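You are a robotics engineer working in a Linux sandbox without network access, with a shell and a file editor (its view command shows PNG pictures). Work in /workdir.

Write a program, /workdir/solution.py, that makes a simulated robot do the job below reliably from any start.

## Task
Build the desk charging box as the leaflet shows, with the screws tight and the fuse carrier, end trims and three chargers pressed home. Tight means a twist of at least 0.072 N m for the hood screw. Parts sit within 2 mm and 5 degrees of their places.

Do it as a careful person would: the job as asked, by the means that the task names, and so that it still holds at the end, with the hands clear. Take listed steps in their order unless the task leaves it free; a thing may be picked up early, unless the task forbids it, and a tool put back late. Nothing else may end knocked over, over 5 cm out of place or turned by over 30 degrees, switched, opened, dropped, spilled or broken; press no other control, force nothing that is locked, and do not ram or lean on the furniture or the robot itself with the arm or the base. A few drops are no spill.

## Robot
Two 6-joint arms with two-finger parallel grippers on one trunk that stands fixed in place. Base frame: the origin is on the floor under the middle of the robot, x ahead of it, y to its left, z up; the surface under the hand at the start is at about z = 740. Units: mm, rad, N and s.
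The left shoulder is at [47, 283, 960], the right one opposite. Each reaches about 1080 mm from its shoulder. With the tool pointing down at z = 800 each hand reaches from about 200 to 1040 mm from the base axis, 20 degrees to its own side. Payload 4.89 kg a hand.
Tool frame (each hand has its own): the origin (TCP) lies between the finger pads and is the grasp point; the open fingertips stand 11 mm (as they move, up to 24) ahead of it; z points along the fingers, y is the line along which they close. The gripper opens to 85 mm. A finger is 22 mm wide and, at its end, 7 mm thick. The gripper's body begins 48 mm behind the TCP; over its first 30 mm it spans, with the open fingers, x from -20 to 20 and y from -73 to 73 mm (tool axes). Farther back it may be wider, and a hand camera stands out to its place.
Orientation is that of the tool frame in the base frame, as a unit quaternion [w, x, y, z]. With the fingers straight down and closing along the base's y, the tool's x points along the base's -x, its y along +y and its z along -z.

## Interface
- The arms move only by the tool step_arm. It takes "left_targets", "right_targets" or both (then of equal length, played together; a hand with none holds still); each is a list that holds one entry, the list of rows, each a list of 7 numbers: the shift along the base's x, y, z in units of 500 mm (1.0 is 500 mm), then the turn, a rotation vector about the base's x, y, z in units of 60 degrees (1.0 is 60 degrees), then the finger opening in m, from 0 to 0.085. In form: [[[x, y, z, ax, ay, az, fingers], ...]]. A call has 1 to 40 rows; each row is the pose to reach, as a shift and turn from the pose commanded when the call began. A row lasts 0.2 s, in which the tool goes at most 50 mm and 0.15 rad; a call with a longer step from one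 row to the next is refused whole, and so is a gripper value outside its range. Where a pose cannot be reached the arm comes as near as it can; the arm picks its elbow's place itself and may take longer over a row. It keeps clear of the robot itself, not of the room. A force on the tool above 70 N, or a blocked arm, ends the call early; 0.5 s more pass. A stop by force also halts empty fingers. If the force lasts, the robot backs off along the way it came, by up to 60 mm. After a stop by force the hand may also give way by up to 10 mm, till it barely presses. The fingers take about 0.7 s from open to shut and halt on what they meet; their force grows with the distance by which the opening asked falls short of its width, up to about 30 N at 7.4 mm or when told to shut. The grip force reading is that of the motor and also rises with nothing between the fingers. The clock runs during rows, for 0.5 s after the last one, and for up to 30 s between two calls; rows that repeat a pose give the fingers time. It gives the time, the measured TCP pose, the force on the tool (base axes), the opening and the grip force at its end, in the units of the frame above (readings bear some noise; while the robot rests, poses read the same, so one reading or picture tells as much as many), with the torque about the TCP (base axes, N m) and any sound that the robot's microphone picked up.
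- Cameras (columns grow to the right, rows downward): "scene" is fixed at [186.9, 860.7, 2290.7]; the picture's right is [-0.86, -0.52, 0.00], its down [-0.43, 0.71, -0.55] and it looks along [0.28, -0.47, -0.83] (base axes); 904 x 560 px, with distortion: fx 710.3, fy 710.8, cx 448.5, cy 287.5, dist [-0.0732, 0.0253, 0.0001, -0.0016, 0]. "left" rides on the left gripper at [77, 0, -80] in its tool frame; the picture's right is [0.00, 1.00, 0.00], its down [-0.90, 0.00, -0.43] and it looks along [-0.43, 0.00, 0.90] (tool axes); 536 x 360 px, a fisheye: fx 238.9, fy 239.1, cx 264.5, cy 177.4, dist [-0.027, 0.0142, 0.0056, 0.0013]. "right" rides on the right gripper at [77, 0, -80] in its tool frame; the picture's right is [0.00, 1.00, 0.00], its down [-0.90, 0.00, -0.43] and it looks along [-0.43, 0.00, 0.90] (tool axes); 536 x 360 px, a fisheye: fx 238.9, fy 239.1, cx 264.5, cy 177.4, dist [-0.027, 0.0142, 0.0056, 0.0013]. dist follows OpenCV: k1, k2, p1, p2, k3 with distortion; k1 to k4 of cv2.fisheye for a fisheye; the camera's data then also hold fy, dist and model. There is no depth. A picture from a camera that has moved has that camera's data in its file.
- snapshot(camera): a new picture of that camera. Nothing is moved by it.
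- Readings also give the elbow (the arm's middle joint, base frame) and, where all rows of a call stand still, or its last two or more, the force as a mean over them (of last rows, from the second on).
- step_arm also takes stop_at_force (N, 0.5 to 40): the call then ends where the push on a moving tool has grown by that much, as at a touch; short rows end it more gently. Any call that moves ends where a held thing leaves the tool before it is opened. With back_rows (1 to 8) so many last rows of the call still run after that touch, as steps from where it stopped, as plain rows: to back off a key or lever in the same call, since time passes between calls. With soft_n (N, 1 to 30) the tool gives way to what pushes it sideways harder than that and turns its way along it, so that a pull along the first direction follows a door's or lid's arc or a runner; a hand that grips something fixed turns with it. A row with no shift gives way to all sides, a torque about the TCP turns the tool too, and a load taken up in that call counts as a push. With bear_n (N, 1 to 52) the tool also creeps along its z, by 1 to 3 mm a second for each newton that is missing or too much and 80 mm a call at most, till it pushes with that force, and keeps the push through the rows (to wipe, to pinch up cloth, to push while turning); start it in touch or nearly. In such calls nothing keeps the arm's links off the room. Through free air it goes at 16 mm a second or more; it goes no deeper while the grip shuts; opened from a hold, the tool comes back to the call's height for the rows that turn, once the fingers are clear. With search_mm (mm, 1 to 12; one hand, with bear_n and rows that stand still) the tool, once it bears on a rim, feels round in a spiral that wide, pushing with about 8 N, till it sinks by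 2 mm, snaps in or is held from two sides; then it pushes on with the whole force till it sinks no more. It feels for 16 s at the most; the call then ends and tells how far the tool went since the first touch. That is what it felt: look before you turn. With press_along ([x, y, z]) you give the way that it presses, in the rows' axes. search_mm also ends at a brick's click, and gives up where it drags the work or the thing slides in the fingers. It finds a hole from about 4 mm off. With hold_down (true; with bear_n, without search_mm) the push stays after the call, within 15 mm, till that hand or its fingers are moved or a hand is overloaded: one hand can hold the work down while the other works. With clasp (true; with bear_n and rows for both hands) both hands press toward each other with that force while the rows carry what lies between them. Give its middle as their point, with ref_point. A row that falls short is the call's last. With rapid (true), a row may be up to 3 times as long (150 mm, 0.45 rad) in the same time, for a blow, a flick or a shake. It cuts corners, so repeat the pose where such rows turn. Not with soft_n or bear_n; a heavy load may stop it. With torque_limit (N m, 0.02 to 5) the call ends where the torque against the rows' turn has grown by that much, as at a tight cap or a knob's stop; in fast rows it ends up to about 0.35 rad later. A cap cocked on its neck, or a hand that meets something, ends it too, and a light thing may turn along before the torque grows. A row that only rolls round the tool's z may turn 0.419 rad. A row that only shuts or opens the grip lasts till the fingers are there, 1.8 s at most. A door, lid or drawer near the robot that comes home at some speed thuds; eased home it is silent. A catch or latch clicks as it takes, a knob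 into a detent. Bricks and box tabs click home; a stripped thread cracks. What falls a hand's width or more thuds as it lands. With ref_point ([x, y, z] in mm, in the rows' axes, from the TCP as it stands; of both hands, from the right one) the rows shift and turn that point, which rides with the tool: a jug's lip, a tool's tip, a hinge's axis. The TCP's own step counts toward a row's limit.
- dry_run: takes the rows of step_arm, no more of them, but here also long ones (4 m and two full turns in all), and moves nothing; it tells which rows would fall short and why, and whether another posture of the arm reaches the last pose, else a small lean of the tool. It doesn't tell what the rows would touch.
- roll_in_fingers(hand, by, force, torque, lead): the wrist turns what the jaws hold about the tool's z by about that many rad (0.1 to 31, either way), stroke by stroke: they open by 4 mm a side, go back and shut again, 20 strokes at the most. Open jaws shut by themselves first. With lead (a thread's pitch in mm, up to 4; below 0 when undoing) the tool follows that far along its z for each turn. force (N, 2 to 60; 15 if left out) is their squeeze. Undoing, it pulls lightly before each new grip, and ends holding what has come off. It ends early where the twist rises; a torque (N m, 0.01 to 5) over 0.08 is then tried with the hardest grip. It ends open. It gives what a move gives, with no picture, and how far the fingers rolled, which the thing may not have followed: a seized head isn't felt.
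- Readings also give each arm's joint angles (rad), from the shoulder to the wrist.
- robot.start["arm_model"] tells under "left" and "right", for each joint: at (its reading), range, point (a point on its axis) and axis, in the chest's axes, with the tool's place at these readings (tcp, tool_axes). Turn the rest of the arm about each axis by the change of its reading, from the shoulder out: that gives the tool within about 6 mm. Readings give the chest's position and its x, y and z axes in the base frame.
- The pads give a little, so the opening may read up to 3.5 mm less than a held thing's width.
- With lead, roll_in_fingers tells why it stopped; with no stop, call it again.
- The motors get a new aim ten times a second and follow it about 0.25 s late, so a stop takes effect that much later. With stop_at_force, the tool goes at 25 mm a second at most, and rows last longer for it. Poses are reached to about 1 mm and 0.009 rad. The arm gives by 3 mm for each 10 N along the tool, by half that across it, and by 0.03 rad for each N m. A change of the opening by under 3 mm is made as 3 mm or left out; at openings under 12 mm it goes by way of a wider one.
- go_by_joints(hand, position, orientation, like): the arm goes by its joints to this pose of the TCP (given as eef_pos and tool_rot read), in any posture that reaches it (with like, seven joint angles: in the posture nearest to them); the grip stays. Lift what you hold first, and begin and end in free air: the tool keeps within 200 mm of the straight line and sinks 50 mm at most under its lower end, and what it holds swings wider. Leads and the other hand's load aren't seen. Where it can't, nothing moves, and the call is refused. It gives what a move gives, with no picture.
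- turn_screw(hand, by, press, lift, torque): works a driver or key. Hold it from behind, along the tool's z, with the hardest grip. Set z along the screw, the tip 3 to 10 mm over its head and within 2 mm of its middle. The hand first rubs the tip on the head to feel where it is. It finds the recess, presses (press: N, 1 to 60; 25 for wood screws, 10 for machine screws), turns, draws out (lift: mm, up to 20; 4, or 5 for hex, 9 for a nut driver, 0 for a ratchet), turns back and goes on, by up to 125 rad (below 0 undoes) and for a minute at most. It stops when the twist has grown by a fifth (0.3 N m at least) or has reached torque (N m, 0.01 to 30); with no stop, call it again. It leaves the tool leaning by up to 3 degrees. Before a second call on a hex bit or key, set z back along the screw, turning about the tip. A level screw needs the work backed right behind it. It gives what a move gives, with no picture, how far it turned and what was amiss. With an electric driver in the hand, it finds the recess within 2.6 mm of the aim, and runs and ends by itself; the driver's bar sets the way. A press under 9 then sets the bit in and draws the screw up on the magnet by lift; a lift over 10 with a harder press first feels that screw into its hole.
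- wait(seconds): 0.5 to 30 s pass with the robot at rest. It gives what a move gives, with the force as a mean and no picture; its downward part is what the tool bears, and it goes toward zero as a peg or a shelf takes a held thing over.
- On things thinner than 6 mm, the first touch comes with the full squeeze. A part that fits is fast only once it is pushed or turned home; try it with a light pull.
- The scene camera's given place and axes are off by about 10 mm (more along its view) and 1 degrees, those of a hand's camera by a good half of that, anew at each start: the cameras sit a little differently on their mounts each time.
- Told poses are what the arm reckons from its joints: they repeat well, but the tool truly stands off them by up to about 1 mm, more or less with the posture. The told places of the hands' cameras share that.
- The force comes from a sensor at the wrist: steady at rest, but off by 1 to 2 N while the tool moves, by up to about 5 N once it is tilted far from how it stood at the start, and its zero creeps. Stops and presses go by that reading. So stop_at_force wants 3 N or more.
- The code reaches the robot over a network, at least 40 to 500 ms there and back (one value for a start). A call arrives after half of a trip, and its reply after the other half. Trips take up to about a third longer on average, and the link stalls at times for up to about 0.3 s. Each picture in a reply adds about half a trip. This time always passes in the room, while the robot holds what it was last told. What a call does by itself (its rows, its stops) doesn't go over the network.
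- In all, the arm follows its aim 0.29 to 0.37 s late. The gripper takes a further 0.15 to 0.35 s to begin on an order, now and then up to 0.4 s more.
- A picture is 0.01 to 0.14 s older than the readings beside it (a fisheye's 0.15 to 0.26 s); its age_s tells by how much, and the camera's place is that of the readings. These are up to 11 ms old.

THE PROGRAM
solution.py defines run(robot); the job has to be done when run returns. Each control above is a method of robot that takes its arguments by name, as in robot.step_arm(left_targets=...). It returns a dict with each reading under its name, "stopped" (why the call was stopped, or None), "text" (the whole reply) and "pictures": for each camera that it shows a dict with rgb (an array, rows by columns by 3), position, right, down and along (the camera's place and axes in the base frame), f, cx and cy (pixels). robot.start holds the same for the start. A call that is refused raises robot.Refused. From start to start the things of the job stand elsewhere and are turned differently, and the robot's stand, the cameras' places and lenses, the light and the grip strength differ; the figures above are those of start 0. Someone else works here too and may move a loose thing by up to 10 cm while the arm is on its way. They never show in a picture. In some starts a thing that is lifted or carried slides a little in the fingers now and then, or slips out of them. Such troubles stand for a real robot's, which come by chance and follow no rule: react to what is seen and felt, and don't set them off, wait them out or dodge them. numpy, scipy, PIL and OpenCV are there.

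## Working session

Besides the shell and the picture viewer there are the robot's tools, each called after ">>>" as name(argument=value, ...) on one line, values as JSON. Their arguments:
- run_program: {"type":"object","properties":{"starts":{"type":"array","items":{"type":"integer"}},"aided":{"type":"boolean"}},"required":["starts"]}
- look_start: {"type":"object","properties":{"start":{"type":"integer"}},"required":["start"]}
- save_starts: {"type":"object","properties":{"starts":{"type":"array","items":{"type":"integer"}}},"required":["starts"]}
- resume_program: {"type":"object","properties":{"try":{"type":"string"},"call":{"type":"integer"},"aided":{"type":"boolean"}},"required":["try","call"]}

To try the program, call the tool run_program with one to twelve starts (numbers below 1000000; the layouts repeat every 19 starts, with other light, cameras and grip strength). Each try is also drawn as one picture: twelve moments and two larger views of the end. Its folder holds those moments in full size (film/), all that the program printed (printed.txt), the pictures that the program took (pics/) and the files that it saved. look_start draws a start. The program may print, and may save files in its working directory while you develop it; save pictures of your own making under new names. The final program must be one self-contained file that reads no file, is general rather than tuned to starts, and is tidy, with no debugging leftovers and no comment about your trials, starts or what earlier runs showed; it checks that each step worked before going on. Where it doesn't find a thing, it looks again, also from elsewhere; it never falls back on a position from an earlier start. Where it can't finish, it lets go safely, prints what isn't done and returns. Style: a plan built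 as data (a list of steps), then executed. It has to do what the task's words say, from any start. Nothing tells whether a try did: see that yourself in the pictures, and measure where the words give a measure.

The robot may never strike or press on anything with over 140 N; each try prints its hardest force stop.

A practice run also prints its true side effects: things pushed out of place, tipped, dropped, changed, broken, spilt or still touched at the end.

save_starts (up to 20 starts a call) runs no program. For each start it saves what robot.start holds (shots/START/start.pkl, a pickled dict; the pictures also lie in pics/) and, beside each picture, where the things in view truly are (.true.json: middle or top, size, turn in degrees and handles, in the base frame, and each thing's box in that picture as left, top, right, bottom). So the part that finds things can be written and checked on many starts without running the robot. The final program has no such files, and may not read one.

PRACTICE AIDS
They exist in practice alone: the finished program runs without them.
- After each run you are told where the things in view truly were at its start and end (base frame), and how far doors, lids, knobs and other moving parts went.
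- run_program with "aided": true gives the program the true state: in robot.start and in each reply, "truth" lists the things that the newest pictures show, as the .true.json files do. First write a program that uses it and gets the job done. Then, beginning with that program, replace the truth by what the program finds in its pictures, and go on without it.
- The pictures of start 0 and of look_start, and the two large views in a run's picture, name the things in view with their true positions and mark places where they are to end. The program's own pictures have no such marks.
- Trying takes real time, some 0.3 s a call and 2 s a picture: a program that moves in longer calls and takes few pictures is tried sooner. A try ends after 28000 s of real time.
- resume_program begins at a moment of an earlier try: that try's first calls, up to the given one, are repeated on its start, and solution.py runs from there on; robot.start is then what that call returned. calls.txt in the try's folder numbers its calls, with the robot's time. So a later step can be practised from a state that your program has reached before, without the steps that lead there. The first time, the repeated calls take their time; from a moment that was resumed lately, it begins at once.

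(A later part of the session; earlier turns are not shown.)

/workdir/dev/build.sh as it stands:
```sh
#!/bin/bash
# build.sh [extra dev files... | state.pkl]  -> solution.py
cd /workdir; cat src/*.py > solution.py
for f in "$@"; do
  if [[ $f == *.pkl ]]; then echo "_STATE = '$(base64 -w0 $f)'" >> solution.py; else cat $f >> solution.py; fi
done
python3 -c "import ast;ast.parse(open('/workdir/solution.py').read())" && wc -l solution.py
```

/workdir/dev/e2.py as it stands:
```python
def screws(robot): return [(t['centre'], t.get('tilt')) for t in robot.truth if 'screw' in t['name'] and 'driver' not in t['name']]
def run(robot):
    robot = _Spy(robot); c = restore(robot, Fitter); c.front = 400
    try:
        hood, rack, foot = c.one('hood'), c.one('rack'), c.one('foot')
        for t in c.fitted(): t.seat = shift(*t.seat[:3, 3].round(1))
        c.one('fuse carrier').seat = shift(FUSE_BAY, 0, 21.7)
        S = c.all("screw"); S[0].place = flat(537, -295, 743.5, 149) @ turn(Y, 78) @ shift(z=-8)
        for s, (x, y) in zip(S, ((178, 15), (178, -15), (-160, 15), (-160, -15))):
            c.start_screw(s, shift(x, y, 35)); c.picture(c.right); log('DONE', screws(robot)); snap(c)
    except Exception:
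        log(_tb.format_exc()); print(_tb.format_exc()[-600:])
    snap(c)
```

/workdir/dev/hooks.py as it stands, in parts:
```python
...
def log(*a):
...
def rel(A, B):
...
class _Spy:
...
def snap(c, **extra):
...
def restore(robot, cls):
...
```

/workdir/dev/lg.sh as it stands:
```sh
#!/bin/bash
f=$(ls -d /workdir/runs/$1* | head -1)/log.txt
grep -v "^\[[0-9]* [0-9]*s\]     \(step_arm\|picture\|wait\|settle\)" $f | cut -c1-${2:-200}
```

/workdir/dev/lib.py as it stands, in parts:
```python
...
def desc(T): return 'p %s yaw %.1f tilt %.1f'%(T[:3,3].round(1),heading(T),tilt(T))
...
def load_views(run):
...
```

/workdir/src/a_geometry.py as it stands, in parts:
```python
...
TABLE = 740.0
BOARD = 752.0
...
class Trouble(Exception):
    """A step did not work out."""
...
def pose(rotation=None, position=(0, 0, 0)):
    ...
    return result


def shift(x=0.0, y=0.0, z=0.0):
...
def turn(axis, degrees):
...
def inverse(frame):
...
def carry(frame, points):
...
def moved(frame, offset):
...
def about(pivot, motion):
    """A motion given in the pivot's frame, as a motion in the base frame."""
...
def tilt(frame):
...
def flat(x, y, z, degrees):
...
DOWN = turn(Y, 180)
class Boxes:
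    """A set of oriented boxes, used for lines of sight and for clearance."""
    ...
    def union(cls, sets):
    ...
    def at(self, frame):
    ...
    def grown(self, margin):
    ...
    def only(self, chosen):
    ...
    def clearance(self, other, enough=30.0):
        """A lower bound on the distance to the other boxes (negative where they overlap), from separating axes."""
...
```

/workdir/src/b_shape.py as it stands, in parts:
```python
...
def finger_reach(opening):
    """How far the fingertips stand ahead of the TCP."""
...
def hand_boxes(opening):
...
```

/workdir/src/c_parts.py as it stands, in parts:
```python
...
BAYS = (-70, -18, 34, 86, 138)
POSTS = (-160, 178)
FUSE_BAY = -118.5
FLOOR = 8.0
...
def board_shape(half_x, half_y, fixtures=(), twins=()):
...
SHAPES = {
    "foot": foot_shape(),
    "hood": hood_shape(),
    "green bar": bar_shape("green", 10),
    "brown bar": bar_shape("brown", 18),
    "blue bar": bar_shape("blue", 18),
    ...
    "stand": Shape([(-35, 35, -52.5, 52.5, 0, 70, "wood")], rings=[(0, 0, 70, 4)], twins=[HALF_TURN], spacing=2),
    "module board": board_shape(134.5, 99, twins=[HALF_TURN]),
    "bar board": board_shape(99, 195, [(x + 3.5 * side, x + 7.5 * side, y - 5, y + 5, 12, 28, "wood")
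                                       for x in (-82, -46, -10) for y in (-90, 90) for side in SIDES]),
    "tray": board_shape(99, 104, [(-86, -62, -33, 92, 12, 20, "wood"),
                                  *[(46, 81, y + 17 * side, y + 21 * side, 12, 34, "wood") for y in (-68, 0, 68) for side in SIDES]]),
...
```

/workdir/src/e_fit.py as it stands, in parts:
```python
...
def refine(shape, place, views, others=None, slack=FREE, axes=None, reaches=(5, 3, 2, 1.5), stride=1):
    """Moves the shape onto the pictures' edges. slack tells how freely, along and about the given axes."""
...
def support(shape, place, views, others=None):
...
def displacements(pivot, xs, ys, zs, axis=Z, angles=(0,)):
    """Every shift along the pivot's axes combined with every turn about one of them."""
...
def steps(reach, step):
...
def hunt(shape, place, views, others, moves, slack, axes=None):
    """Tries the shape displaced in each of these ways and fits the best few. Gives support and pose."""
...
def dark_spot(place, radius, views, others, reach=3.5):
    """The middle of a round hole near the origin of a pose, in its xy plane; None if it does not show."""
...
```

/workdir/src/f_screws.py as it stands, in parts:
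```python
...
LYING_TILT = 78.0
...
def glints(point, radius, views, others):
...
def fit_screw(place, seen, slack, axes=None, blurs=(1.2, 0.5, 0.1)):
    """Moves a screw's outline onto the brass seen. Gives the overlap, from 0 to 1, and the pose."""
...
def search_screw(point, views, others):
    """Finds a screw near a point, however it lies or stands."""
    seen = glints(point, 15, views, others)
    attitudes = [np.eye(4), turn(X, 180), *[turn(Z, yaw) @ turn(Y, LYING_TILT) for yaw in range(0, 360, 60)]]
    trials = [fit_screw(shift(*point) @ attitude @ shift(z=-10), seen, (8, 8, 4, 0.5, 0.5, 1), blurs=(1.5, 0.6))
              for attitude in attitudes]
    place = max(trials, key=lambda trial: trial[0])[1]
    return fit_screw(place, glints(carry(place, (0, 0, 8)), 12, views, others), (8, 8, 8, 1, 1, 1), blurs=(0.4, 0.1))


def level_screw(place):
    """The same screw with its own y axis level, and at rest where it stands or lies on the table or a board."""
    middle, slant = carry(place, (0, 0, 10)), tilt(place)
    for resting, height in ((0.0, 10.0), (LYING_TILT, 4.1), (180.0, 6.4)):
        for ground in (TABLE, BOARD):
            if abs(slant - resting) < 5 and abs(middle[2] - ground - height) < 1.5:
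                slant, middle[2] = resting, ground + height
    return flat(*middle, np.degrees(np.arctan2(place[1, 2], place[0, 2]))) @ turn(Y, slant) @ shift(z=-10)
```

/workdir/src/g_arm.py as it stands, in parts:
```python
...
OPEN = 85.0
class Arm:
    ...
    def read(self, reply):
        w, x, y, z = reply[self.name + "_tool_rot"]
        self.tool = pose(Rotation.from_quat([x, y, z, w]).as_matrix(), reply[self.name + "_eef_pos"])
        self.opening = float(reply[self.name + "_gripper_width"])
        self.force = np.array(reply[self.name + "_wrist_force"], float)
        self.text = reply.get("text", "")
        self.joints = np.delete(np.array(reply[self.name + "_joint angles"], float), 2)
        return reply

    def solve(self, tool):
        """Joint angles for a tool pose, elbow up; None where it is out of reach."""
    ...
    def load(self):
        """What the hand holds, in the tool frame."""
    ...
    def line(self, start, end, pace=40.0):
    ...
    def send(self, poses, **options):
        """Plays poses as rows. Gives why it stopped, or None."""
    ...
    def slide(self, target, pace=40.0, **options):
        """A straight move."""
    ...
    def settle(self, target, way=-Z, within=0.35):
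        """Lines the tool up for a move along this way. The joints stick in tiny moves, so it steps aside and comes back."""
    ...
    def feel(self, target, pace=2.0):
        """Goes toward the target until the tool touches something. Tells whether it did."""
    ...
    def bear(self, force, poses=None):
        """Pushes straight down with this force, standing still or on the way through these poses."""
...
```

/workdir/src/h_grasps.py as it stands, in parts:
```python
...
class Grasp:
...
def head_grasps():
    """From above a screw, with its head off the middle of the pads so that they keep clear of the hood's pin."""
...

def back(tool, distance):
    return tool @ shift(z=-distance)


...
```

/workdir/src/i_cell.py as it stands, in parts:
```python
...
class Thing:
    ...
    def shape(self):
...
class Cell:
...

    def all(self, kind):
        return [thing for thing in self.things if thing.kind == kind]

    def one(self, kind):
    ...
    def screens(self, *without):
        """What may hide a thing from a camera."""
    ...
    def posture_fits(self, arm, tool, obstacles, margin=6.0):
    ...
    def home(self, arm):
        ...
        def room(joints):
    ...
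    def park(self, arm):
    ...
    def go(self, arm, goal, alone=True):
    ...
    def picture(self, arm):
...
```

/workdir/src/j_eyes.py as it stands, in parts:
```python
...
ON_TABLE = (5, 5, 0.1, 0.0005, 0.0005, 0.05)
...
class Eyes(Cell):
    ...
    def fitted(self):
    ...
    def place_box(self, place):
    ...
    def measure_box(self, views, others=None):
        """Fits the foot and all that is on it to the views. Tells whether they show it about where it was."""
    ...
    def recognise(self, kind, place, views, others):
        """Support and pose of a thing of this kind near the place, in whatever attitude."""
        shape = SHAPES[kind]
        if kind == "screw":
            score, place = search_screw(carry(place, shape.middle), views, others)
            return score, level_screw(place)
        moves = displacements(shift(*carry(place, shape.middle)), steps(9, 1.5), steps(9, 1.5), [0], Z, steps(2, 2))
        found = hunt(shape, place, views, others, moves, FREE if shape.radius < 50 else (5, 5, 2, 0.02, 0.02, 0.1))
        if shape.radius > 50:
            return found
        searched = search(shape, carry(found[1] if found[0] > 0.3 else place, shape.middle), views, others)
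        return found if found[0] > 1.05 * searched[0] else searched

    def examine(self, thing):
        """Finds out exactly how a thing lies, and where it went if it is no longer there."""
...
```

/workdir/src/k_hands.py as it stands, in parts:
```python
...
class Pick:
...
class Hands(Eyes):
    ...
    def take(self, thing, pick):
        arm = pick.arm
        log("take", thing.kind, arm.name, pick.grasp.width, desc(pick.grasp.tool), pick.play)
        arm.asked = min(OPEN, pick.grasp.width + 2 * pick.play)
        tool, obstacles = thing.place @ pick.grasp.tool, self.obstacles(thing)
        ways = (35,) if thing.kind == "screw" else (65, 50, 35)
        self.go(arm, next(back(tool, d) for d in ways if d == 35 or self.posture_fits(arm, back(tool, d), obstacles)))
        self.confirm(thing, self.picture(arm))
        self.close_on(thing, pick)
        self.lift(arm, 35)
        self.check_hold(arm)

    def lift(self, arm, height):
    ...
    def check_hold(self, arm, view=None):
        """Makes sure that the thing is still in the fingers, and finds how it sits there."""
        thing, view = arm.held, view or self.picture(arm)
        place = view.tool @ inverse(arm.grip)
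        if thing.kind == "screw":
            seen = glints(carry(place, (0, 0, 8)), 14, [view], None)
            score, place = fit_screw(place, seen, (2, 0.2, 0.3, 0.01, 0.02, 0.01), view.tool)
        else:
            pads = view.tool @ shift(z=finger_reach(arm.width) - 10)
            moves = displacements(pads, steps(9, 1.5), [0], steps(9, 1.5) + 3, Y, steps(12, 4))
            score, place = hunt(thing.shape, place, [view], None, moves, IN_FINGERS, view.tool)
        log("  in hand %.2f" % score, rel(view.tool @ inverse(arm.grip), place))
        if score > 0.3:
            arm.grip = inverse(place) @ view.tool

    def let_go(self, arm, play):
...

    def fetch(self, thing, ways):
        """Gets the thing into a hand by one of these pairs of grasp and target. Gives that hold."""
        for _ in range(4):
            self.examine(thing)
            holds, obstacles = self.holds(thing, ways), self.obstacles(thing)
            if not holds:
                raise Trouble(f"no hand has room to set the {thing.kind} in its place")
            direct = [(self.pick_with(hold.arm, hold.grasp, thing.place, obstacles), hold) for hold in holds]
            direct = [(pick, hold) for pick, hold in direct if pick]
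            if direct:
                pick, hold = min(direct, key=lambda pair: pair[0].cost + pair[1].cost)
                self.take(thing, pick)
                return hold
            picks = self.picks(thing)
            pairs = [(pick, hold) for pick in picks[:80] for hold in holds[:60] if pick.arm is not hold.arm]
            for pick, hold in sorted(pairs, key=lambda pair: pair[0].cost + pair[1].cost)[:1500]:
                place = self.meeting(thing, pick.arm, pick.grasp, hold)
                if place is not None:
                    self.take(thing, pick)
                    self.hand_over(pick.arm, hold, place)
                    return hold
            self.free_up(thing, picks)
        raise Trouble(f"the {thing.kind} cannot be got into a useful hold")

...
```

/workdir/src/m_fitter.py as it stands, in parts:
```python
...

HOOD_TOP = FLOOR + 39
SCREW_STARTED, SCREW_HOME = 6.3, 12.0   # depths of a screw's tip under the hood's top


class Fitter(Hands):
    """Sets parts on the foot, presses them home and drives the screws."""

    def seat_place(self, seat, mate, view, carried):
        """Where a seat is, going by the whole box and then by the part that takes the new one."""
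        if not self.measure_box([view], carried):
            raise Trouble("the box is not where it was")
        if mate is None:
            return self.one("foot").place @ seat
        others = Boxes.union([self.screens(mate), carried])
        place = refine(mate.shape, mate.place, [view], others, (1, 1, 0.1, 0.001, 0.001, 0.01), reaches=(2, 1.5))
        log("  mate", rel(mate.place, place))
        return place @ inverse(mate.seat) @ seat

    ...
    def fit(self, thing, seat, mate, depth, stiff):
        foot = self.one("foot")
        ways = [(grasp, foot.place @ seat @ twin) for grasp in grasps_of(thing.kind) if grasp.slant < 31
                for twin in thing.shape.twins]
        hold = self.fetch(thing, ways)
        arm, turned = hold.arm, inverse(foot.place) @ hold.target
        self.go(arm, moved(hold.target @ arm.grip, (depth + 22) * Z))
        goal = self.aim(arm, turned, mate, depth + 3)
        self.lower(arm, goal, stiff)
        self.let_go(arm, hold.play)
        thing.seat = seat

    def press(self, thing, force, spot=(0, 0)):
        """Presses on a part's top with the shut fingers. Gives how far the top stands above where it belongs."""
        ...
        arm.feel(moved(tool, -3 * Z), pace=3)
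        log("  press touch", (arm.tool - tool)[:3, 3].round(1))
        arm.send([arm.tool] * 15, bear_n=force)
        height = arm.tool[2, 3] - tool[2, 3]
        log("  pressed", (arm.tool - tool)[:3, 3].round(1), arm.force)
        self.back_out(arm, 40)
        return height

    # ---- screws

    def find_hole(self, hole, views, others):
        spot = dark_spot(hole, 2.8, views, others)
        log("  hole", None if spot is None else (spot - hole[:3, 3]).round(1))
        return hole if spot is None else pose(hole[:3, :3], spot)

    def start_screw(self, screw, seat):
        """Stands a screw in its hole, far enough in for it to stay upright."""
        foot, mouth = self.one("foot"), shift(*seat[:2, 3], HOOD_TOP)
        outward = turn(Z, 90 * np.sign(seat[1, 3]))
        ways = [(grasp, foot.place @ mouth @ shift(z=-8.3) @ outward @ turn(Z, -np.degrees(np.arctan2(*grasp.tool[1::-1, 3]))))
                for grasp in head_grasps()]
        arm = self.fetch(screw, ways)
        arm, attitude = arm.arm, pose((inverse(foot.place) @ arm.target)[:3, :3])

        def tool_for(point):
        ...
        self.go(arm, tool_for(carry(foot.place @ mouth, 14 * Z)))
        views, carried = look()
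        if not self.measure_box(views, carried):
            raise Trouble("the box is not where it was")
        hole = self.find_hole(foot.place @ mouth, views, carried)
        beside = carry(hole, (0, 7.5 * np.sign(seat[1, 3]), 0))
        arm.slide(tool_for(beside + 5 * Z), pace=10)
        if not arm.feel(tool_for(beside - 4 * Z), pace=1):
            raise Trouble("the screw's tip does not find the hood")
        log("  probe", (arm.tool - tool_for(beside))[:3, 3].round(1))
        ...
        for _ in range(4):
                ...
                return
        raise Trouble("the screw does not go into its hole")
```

```bash
cd /workdir; python3 - <<'EOF'
p='src/c_parts.py'; s=open(p).read()
s=s.replace('board_shape(134.5, 99, twins','board_shape(134.5, 99.5, twins').replace('board_shape(99, 195,','board_shape(99, 194.5,').replace('board_shape(99, 104,','board_shape(99.2, 104.5,')
open(p,'w').write(s)

p='src/m_fitter.py'; s=open(p).read()
s=s[:s.index('    # ---- screws')].rstrip()+'\n'
s=s.replace('''HOOD_TOP = FLOOR + 39
SCREW_STARTED, SCREW_HOME = 6.3, 12.0   # depths of a screw's tip under the hood's top


''','').replace('"""Sets parts on the foot, presses them home and drives the screws."""','"""Sets parts on the foot and presses them home."""')
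s=s.replace('hold = self.fetch(thing, ways)','hold = self.fetch(thing, self.holds(thing, ways))')
open(p,'w').write(s)

p='src/k_hands.py'; s=open(p).read()
s=s.replace('''    def fetch(self, thing, ways):
        """Gets the thing into a hand by one of these pairs of grasp and target. Gives that hold."""
        for _ in range(4):
            self.examine(thing)
            holds, obstacles = self.holds(thing, ways), self.obstacles(thing)
            if not holds:
                raise Trouble(f"no hand has room to set the {thing.kind} in its place")
''','''    def fetch(self, thing, holds):
        """Gets the thing into a hand by one of these holds. Gives that hold."""
        if not holds:
            raise Trouble(f"no hand has room to set the {thing.kind} in its place")
        for _ in range(4):
            self.examine(thing)
            obstacles = self.obstacles(thing)
''')
s=s.replace('''        self.lift(arm, 35)
        self.check_hold(arm)''','''        self.lift(arm, 75 if thing.kind == "driver" else 35)
        self.check_hold(arm)''')
s=s.replace('''            score, place = fit_screw(place, seen, (2, 0.2, 0.3, 0.01, 0.02, 0.01), view.tool)
''','''            score, place = fit_screw(place, seen, (2, 0.2, 0.3, 0.002, 0.002, 0.002), view.tool)
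        elif thing.kind == "driver":
            place = refine(thing.shape, place, [view], None, (4, 2, 4, 0.03, 0.1, 0.03), view.tool, (12, 8, 5, 3, 2, 1.5, 1.5))
            score = support(thing.shape, place, [view])
''')
open(p,'w').write(s)
EOF
cat > src/n_screwer.py <<'EOF'


# ---------------------------------------------------------------- screws and driver

HOOD_TOP = FLOOR + 39
SCREW_STARTED, SCREW_HOME = 6.0, 12.0   # depths of a screw's tip under the hood's top
BIT_TIP, STAND_TOP = 5.5, 70.0
TIGHT = 0.072


class Screwer(Fitter):
    """Starts the screws with the fingers and tightens them with the driver."""

    def find_hole(self, hole, radius, views, others):
        spot = dark_spot(hole, radius, views, others)
        log("  hole", None if spot is None else (spot - hole[:3, 3]).round(1))
        return hole if spot is None else pose(hole[:3, :3], spot)

    def look_past(self, arm):
        """A picture from the hand that holds a thing, and what that thing hides in it."""
        view = self.picture(arm)
        self.check_hold(arm, view)
        return [view], arm.held.shape.boxes.at(view.tool @ inverse(arm.grip)).grown(0.5)

    def stir(self, arm, radius):
        """Under a light push, moves the held screw round in small circles and rolls it to and fro."""
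        axis, angles = arm.tool @ inverse(arm.grip), np.linspace(0, 4 * np.pi, 17)
        circles = [moved(about(axis, turn(Z, 20 * np.sin(a / 2))) @ arm.tool, radius * np.array([np.cos(a), np.sin(a), 0]))
                   for a in angles]
        arm.bear(4, [*circles, arm.tool, arm.tool])

    def start_screw(self, screw, seat):
        """Stands a screw in its hole, far enough in for it to stay upright."""
        foot, mouth = self.one("foot"), shift(*seat[:2, 3], HOOD_TOP)
        started = mouth @ shift(z=-7)
        outward = 90 * np.sign(seat[1, 3])
        ways = [(grasp, foot.place @ started @ turn(Z, outward - np.degrees(np.arctan2(*grasp.tool[1::-1, 3]))))
                for grasp in head_grasps()]
        hold = self.fetch(screw, self.holds(screw, ways))
        arm, attitude = hold.arm, pose((inverse(foot.place) @ hold.target)[:3, :3])

        def tool_for(point):
            return moved(foot.place @ attitude, point - foot.place[:3, 3]) @ arm.grip

        self.go(arm, tool_for(carry(foot.place @ mouth, 14 * Z)))
        views, carried = self.look_past(arm)
        if not self.measure_box(views, carried):
            raise Trouble("the box is not where it was")
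        hole = self.find_hole(foot.place @ mouth, 2.8, views, carried)
        beside = carry(hole, (0, 7.5 * np.sign(seat[1, 3]), 0))
        arm.slide(tool_for(beside + 5 * Z), pace=10)
        if not arm.feel(tool_for(beside - 4 * Z), pace=1):
            raise Trouble("the screw's tip does not find the hood")
        log("  probe", (arm.tool - tool_for(beside))[:3, 3].round(1))
        arm.grip = shift(z=(arm.tool - tool_for(beside))[2, 3]) @ arm.grip
        for _ in range(4):
            arm.send([*arm.line(arm.tool, moved(arm.tool, 8 * Z), 4), tool_for(carry(hole, 9 * Z))])
            hole = self.find_hole(hole, 2.8, *self.look_past(arm))
            goal = tool_for(hole[:3, 3])
            arm.settle(moved(goal, 2 * Z), within=0.5)
            arm.feel(moved(goal, -11 * Z), pace=1)
            log("  touch", (arm.tool - goal)[:3, 3].round(1))
            for radius in (1.2, 1.8):
                if goal[2, 3] - arm.tool[2, 3] < SCREW_STARTED:
                    self.stir(arm, radius)
                    log("  stirred", (arm.tool - goal)[:3, 3].round(1), arm.force)
            if goal[2, 3] - arm.tool[2, 3] > SCREW_STARTED:
                self.let_go(arm, 3.0)
                screw.seat = started
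                return
        raise Trouble("the screw does not go into its hole")

    # ---- the driver

    def driving(self, arm, grip, screw):
        """The handiest pose of the driver with its tip on the hood's top at this screw, or None."""
        obstacles, trials = self.obstacles(self.one("driver")), []
        for yaw in range(0, 360, 15):
            place = flat(*screw.place[:2, 3], TABLE + HOOD_TOP - BIT_TIP, yaw)
            tools = place @ grip, moved(place @ grip, 40 * Z)
            if (all(self.posture_fits(arm, tool, obstacles, 15) for tool in tools)
                    and hand_boxes(OPEN).at(tools[0]).clearance(obstacles) > 15):
                joints = arm.solve(tools[1])
                trials.append((abs(joints[2] - 1.5) + abs(joints[4] - np.pi / 2) + 0.3 * abs(joints[5]), place))
        return min(trials, key=lambda trial: trial[0])[1] if trials else None

    def take_driver(self, screws):
        holds = [Pick(arm, grasp, 7.0, grasp.cost) for arm in self.arms for grasp in driver_grasps()
                 if all(self.driving(arm, grasp.tool, screw) is not None for screw in screws)]
        return self.fetch(self.one("driver"), holds).arm

    def tighten(self, screw, seat):
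        """Runs a started screw home. The driver starts when it is pushed and clicks when the screw is tight."""
        arm = self.holder(self.one("driver"))
        place = self.driving(arm, arm.grip, screw)
        if place is None:
            raise Trouble("the driver does not reach the screw")
        self.go(arm, moved(place, 38 * Z) @ arm.grip)
        views, carried = self.look_past(arm)
        if not self.measure_box(views, carried):
            raise Trouble("the box is not where it was")
        score, found = fit_screw(screw.place, glints(carry(screw.place, 13 * Z), 10, views, carried), (3, 3, 0.01, 1e-3, 1e-3, 1e-3))
        log("  head %.2f" % score, rel(screw.place, found))
        place[:2, 3] = found[:2, 3]
        arm.slide(moved(place, 14 * Z) @ arm.grip, pace=8)
        self.check_hold(arm)
        arm.settle(moved(place, 14 * Z) @ arm.grip)
        goal, idle = place @ arm.grip, arm.torque[2]
        arm.feel(moved(goal, -2 * Z), pace=1)
        log("  touch", (arm.tool - goal)[:3, 3].round(1))
        for _ in range(6):
            arm.bear(14)
            log("  drive", (arm.tool - goal)[:3, 3].round(1), arm.force, arm.torque[2] - idle)
            if "click" in arm.text:
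                break
        tight = arm.torque[2] - idle > TIGHT and arm.tool[2, 3] - goal[2, 3] < 2.5
        self.draw_out(arm, idle)
        if not tight:
            raise Trouble("the screw did not come tight")
        screw.seat = seat

    def draw_out(self, arm, idle):
        """Takes the push and then the twist off the bit, so that it leaves the screw without lifting the box."""
        arm.slide(moved(arm.tool, 0.3 * Z))
        log("  eased", arm.force, arm.torque[2] - idle)
        for _ in range(8):
            if arm.torque[2] - idle < 0.04:
                break
            arm.send([about(arm.tool @ inverse(arm.grip), turn(Z, 0.7)) @ arm.tool] * 2)
            log("  untwist", arm.force, arm.torque[2] - idle)
        arm.slide(moved(arm.tool, 6 * Z), pace=1)
        log("  out", arm.force, arm.torque[2] - idle)
        arm.slide(moved(arm.tool, 20 * Z), pace=10)

    def put_driver_back(self, home):
        driver, stand = self.one("driver"), self.one("stand")
        arm = self.holder(driver)
        depth = STAND_TOP - BIT_TIP
        self.go(arm, moved(stand.place @ home, (depth + 12) * Z) @ arm.grip)
        views, carried = self.look_past(arm)
        others = Boxes.union([self.screens(stand), carried])
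        moves = displacements(stand.place, steps(9, 1.5), steps(9, 1.5), [0], Z, steps(2, 2))
        score, place = hunt(stand.shape, stand.place, views, others, moves, ON_TABLE)
        log("  stand %.2f" % score, rel(stand.place, place))
        stand.place = place
        hole = self.find_hole(stand.place @ shift(z=STAND_TOP), 4.0, views, carried)
        goal = hole @ shift(z=-STAND_TOP) @ pose(home[:3, :3]) @ arm.grip
        arm.settle(moved(goal, (depth + 4) * Z))
        arm.feel(moved(goal, -4 * Z), pace=3)
        log("  touch", (arm.tool - goal)[:3, 3].round(1), arm.force)
        self.let_go(arm, 7.0)
EOF
python3 - <<'EOF'
p='/workdir/src/h_grasps.py'; s=open(p).read()
s=s.replace('''def back(tool''','''def driver_grasps():
    """From behind, slanted so that the arm reaches farther and its camera sees the bit's tip."""
    return [Grasp(shift(z=200.7) @ turn(Z, yaw) @ turn(Y, -slant) @ shift(z=finger_reach(42) - 18.75 + slant / 5) @ DOWN,
                  42.0, slant / 20) for slant in (20, 27) for yaw in range(0, 360, 90)]


def back(tool''')
open(p,'w').write(s)
p='/workdir/src/g_arm.py'; s=open(p).read()
s=s.replace('''        self.text = reply''','''        self.torque = np.array(reply[self.name + "_wrist_torque"], float)
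        self.text = reply''')
open(p,'w').write(s)
p='/workdir/src/i_cell.py'; s=open(p).read()
s=s.replace('''    def all(self, kind):''','''    def holder(self, thing):
        return next((arm for arm in self.arms if arm.held is thing), None)

    def all(self, kind):''')
open(p,'w').write(s)
EOF
cat > dev/e3.py <<'EOF'


def tr(robot, key): return [(t['centre'], t.get('tilt')) for t in robot.truth if key in t['name']]
def patch_state(c):
    c.front = 400
    c.things = [t for t in c.things if t.kind != 'rack'] + [Thing('tray', flat(763, -362, 740, -.3))]
    c.room = c.room.only(np.arange(7) != 5); c.one('stand').place = flat(933, -310, 740, 0)
def run(robot):
    robot = _Spy(robot); c = restore(robot, Screwer); patch_state(c)
    try:
        S = c.all('screw'); H = [shift(x, y, 35) for x, y in ((178, 15), (178, -15), (-160, 15), (-160, -15))]
        S[3].place = flat(689, -350, 752, 0)
        for s in S[:3]: s.seat = shift(*s.seat[:2, 3], 40)
        c.start_screw(S[3], H[3]); c.picture(c.right); log('DONE', tr(robot, 'hood screw')); snap(c)
        c.take_driver(S); home = inverse(c.one('stand').place) @ c.one('driver').place; snap(c)
        for s, h in zip(S, H):
            try: c.tighten(s, h)
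            except Trouble as e: log(e)
            c.picture(c.right); log('TIGHT', tr(robot, 'hood screw'))
        snap(c); c.put_driver_back(home); c.picture(c.right); log(tr(robot, 'driver')); snap(c)
        for t, x in zip(c.all('trim'), POSTS):
            c.fit(t, shift(x, 0, 47), c.one('hood'), 7, True); c.press(t, 38); c.picture(c.right); log(tr(robot, 'trim')); snap(c)
        for t, x, m in zip(c.all('charger'), BAYS[1:4], sorted(c.all('socket'), key=lambda t: t.seat[0, 3])):
            c.fit(t, shift(x, 0, 29), m, 20, True); c.press(t, 38); c.picture(c.right); log(tr(robot, 'charger')); snap(c)
        c.park(c.right); c.park(c.left)
    except Exception:
        log(_tb.format_exc()); print(_tb.format_exc()[-600:])
    snap(c)
EOF
dev/build.sh dev/hooks.py dev/e3.py runs/023_start0/state_0683.pkl
```

```text
2079 solution.py
```

>>> resume_program(try="023_start0", call=683, aided=true)

```text
start 0: the program ran to its end; ended at 1167 s after 5 calls; force stops 0; side effects: none; picture: runs/026_start0/film.png
truly, at the start (base frame, mm): charging box foot middle [672.0, 4.0, 762.0], turned -94.0 degrees; green busbar middle [797.0, -15.0, 767.0], turned -90.0 degrees; brown busbar middle [833.0, -15.0, 771.0], turned -90.0 degrees; blue busbar middle [869.0, -15.0, 771.0], turned -90.0 degrees; fuse block middle [685.0, 438.0, 761.0], turned -110.0 degrees; switch module middle [744.0, 365.0, 774.0], turned -91.0 degrees; socket module middle [676.0, 358.0, 772.0], turned -128.0 degrees; socket module middle [924.0, 361.0, 772.0], turned -175.0 degrees; socket module middle [918.0, 203.0, 768.0], turned -79.0 degrees; usb module middle [769.0, 297.0, 772.0], turned 105.0 degrees; window hood middle [933.0, -15.0, 775.0], turned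 -90.0 degrees; fuse carrier middle [797.0, 226.0, 756.0], turned -87.0 degrees; hood screw middle [651.0, -459.0, 743.0], turned 125.0 degrees; end trim middle [746.0, -302.0, 758.0], turned 0.0 degrees; end trim middle [746.0, -397.0, 758.0], turned 0.0 degrees; cube charger middle [826.0, -295.0, 778.0], turned -90.0 degrees
truly, at the end (base frame, mm): charging box foot middle [672.0, 3.0, 762.0], turned -94.0 degrees; switch module middle [678.0, 73.0, 770.0], turned -94.0 degrees; socket module middle [674.0, 22.0, 768.0], turned -94.0 degrees; socket module middle [670.0, -31.0, 768.0], turned -94.0 degrees; socket module middle [667.0, -82.0, 768.0], turned -94.0 degrees; usb module middle [663.0, -134.0, 768.0], turned 86.0 degrees; window hood middle [672.0, -6.0, 771.0], turned -94.0 degrees; fuse carrier middle [681.0, 122.0, 776.0], turned 85.0 degrees; hood screw middle [689.0, -282.0, 760.0], turned -91.0 degrees; hood screw middle [689.0, -350.0, 760.0], turned -90.0 degrees; hood screw middle [672.0, -176.0, 790.0], turned 56.0 degrees; end trim middle [746.0, -302.0, 758.0], turned 0.0 degrees; end trim middle [746.0, -397.0, 758.0], turned 0.0 degrees; cube charger middle [827.0, -295.0, 778.0], turned -90.0 degrees; cube charger middle [826.0, -363.0, 778.0], turned -90.0 degrees; cube charger middle [825.0, -431.0, 778.0], turned -90.0 degrees
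truly, parts that move: way bar (green end pushed in: it drives in; red: o slides from -5 (shut) to 5 (open) mm: 5 at the start, 5 to 5 on the way, 5 at the end
Traceback (most recent call last):
  File "solution.py", line 2064, in run
    c.start_screw(S[3], H[3]); c.picture(c.right); log('DONE', tr(robot, 'hood screw')); snap(c)
    ~~~~~~~~~~~~~^^^^^^^^^^^^
  File "solution.py", line 1886, in start_screw
    hold = self.fetch(screw, self.holds(screw, ways))
  File "solution.py", line 1726, in fetch
    self.free_up(thing, picks)
    ~~~~~~~~~~~~^^^^^^^^^^^^^^
  File "solution.py", line 1736, in free_up
    raise Trouble(f"the fingers do not get at the {thing.kind}")
<run_path>.Trouble: the fingers do not get at the screw
```

```bash
cd /workdir; dev/lg.sh 026 170 | tail -150
```

```text
[688 217s] examine screw 0.94 [ 691.2 -345.   751.9] y-116.6 t20.9
[688 217s] Traceback (most recent call last):
  File "solution.py", line 2064, in run
    c.start_screw(S[3], H[3]); c.picture(c.right); log('DONE', tr(robot, 'hood screw')); snap(c)
    ~~~~~~~~~~~~~^^^^^^^^^^^^
  File "solution.py", line 1886, in start_screw
    hold = self.fetch(screw, self.holds(screw, ways))
  File "solution.py", line 1726, in fetch
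    self.free_up(thing, picks)
    ~~~~~~~~~~~~^^^^^^^^^^^^^^
  File "solution.py", line 1736, in free_up
    raise Trouble(f"the fingers do not get at the {thing.kind}")
<run_path>.Trouble: the fingers do not get at the screw

[688 217s] snap 688 {}
```

```bash
cd /workdir; python3 - <<'EOF'
p='/workdir/src/f_screws.py'; s=open(p).read()
a=s.index('    place = max(trials, key=lambda trial: trial[0])[1]')
s=s[:a]+'''    place = max(trials, key=lambda trial: trial[0])[1]
    seen = glints(carry(place, (0, 0, 8)), 12, views, others)
    score, place = fit_screw(place, seen, (8, 8, 8, 1, 1, 1), blurs=(0.4, 0.1))
    for slant, within, height in ((0.0, 40, 14.0), (LYING_TILT, 14, 4.9), (180.0, 20, 2.4)):
        head = carry(place, (0, 0, 14))
        for ground in (TABLE, BOARD):
            if abs(tilt(place) - slant) < within and abs(head[2] - ground - height) < 2:
                at_rest = fit_screw(tilted_screw(moved(place, (ground + height - head[2]) * Z), slant), seen,
                                    (8, 8, 0.01, 1e-3, 1e-3, 1), blurs=(0.4, 0.1))
                if at_rest[0] > score - 0.04:
                    return at_rest
    return score, tilted_screw(place, tilt(place))


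def tilted_screw(place, slant):
    """A screw with its head in the same spot, tilted by this much about its own y axis, which lies level."""
    return flat(*carry(place, (0, 0, 14)), np.degrees(np.arctan2(place[1, 2], place[0, 2]))) @ turn(Y, slant) @ shift(z=-14)
'''
open(p,'w').write(s)
p='/workdir/src/j_eyes.py'; s=open(p).read()
s=s.replace('''            score, place = search_screw(carry(place, shape.middle), views, others)
            return score, level_screw(place)
''','''            return search_screw(carry(place, shape.middle), views, others)
''')
open(p,'w').write(s)
EOF
cd dev; cat > t2.py <<'EOF'
from lib import *
V=load_views('023'); tray=SHAPES['tray'].boxes.at(flat(763,-362,740,-.3))
for ids,P in (((0,1),(540,-297,744)),((17,18),(689,-282,760)),((24,25),(689,-316,760)),((31,32),(689,-350,760))):
    vs=[V[i] for i in ids]
    sc,T=search_screw(np.array(P,float),vs,tray); print(sc,desc(T),carry(T,(0,0,8)),[t['centre'] for t in vs[0].d['truth'] if 'hood screw' in t['name']])
EOF
python3 t2.py; ls ../runs/010_start0/ | head -20; python3 -c "
from lib import *
d=pickle.load(open('../runs/010_start0/state_0400.pkl','rb'))
for t in d['things']: print(t['kind'],desc(t['place']),t['seat'] is not None)
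print(len(d['room']['centres']))"
```

```text
0.9708219515570836 p [ 543.9 -299.2  742. ] yaw 149.9 tilt 78.0 [ 537.13 -295.31  743.65] [[689.0, -316.0, 760.0], [689.0, -350.0, 760.0], [537.0, -295.0, 743.0]]
0.5797820684151725 p [ 688.9 -276.2  762.4] yaw 95.8 tilt 130.4 [ 689.54 -282.22  757.17] [[690.0, -282.0, 760.0], [689.0, -316.0, 760.0], [689.0, -350.0, 760.0], [674.0, -175.0, 788.0]]
0.938297417759398 p [ 689.6 -315.9  752. ] yaw -60.0 tilt 0.0 [ 689.57 -315.86  760.  ] [[645.0, -173.0, 788.0], [689.0, -316.0, 760.0], [689.0, -350.0, 760.0], [674.0, -175.0, 788.0]]
0.9357832138627036 p [ 689.3 -349.7  752. ] yaw -100.0 tilt 0.0 [ 689.25 -349.72  760.  ] [[644.0, -174.0, 788.0], [699.0, 161.0, 788.0], [689.0, -350.0, 760.0], [674.0, -176.0, 788.0]]
calls.txt
film
film.png
log.txt
pics
printed.txt
solution.py
state_0372.pkl
state_0400.pkl
w000.pkl
w001.pkl
w002.pkl
w003.pkl
w004.pkl
w005.pkl
w006.pkl
w007.pkl
w008.pkl
w009.pkl
w010.pkl
foot p [672.9   5.6 739.9] yaw -94.1 tilt 0.0 False
hood p [672.2  -3.4 747.9] yaw -94.1 tilt 0.0 True
green bar p [670.4 -28.3 747.9] yaw -94.1 tilt 0.0 True
brown bar p [657.9 -27.4 747.9] yaw -94.1 tilt 0.0 True
blue bar p [682.9 -29.2 747.9] yaw -94.1 tilt 0.0 True
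switch p [677.9  75.4 747.9] yaw -94.1 tilt 0.0 True
socket p [674.2  23.6 747.9] yaw -94.1 tilt 0.0 True
socket p [670.4 -28.3 747.9] yaw -94.1 tilt 0.0 True
usb p [ 662.9 -132.   747.9] yaw 85.9 tilt 0.0 True
socket p [666.7 -80.2 747.9] yaw -94.1 tilt 0.0 True
fuse block p [681.4 123.8 747.9] yaw -94.1 tilt 0.0 True
fuse carrier p [681.4 123.8 759.9] yaw -94.1 tilt 0.0 True
trim p [ 746. -302.  752.] yaw 0.0 tilt 0.0 False
trim p [ 746. -397.  752.] yaw 0.0 tilt 0.0 False
charger p [ 826.  -294.5  754. ] yaw -90.0 tilt 0.0 False
charger p [ 826.  -362.5  754. ] yaw -90.0 tilt 0.0 False
charger p [ 826.  -430.5  754. ] yaw -90.0 tilt 0.0 False
driver p [ 935.2 -312.7  738.8] yaw -2.2 tilt 1.0 False
stand p [ 932.5 -309.   740. ] yaw 0.0 tilt 0.0 False
rack p [ 688.9 -332.7  752. ] yaw -0.4 tilt 0.0 False
7
```

```bash
cd /workdir; python3 - <<'EOF'
p='/workdir/dev/e3.py'; s=open(p).read()
s=s.replace('''        S = c.all('screw'); H''','''        for t in c.fitted(): t.seat = shift(*t.seat[:3, 3].round(1))
        c.one('fuse carrier').seat = shift(FUSE_BAY, 0, 21.7); c.one('driver').place = flat(933, -310, 740, -1); c.place_box(c.one('foot').place)
        c.things += [Thing('screw', flat(689, y, 752, 0)) for y in (-282, -316, -350)] + [Thing('screw', flat(651, -459, 743.5, 125) @ turn(Y, 78) @ shift(z=-8))]
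        S = c.all('screw'); H''')
s=s.replace('''        S[3].place = flat(689, -350, 752, 0)
        for s in S[:3]: s.seat = shift(*s.seat[:2, 3], 40)
        c.start_screw(S[3], H[3]); c.picture(c.right); log('DONE', tr(robot, 'hood screw')); snap(c)
''','''        for s, h in zip(S, H):
            c.start_screw(s, h); c.picture(c.right); log('DONE', tr(robot, 'hood screw')); snap(c)
''')
open(p,'w').write(s)
EOF
dev/build.sh dev/hooks.py dev/e3.py runs/010_start0/state_0400.pkl
```

```text
2085 solution.py
```

>>> resume_program(try="010_start0", call=400, aided=true)

```text
start 0: the program ran to its end; ended at 1388 s after 388 calls; force stops 0; side effects: none; picture: runs/027_start0/film.png
truly, at the start (base frame, mm): charging box foot middle [672.0, 4.0, 762.0], turned -94.0 degrees; green busbar middle [797.0, -15.0, 767.0], turned -90.0 degrees; brown busbar middle [833.0, -15.0, 771.0], turned -90.0 degrees; blue busbar middle [869.0, -15.0, 771.0], turned -90.0 degrees; fuse block middle [685.0, 438.0, 761.0], turned -110.0 degrees; switch module middle [744.0, 365.0, 774.0], turned -91.0 degrees; socket module middle [676.0, 358.0, 772.0], turned -128.0 degrees; socket module middle [924.0, 361.0, 772.0], turned -175.0 degrees; socket module middle [918.0, 203.0, 768.0], turned -79.0 degrees; usb module middle [769.0, 297.0, 772.0], turned 105.0 degrees; window hood middle [933.0, -15.0, 775.0], turned -90.0 degrees; fuse carrier middle [797.0, 226.0, 756.0], turned -87.0 degrees; hood screw middle [651.0, -459.0, 743.0], turned 125.0 degrees; end trim middle [746.0, -302.0, 758.0], turned 0.0 degrees; end trim middle [746.0, -397.0, 758.0], turned 0.0 degrees; cube charger middle [826.0, -295.0, 778.0], turned -90.0 degrees
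truly, at the end (base frame, mm): charging box foot middle [673.0, 3.0, 762.0], turned -94.0 degrees; fuse block middle [682.0, 122.0, 761.0], turned 86.0 degrees; switch module middle [678.0, 73.0, 770.0], turned -94.0 degrees; socket module middle [675.0, 21.0, 768.0], turned -94.0 degrees; socket module middle [671.0, -31.0, 768.0], turned -94.0 degrees; socket module middle [667.0, -82.0, 768.0], turned -94.0 degrees; usb module middle [663.0, -134.0, 768.0], turned 86.0 degrees; window hood middle [673.0, -6.0, 771.0], turned -94.0 degrees; fuse carrier middle [682.0, 122.0, 776.0], turned 85.0 degrees; hood screw middle [699.0, 162.0, 783.0], turned 142.0 degrees; hood screw middle [669.0, 164.0, 783.0], turned -50.0 degrees; end trim middle [685.0, 162.0, 793.0], turned 86.0 degrees; end trim middle [661.0, -175.0, 793.0], turned 86.0 degrees; cube charger middle [675.0, 21.0, 793.0], turned -94.0 degrees; cube charger middle [671.0, -31.0, 793.0], turned -94.0 degrees; cube charger middle [825.0, -431.0, 778.0], turned -91.0 degrees
truly, parts that move: way bar (green end pushed in: it drives in; red: o slides from -5 (shut) to 5 (open) mm: 5 at the start, 5 to 5 on the way, 5 at the end; electric cross screwdriver shaft turns from 0 (shut) to 360 (open) degrees: -0 at the start, -0 to -0 on the way, -0 at the end
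call last):
  File "solution.py", line 2080, in run
    c.fit(t, shift(x, 0, 29), m, 20, True); c.press(t, 38); c.picture(c.right); log(tr(robot, 'charger')); snap(c)
    ~~~~~^^^^^^^^^^^^^^^^^^^^^^^^^^^^^^^^^
  File "solution.py", line 1829, in fit
    self.go(arm, moved(hold.target @ arm.grip, (depth + 22) * Z))
    ~~~~~~~^^^^^^^^^^^^^^^^^^^^^^^^^^^^^^^^^^^^^^^^^^^^^^^^^^^^^^
  File "solution.py", line 1374, in go
    stopped = arm.send([*arm.line(arm.tool, rows[0])[:-1], *rows])
  File "solution.py", line 1100, in send
    raise self.lose()
<run_path>.Trouble: the charger left the fingers
```

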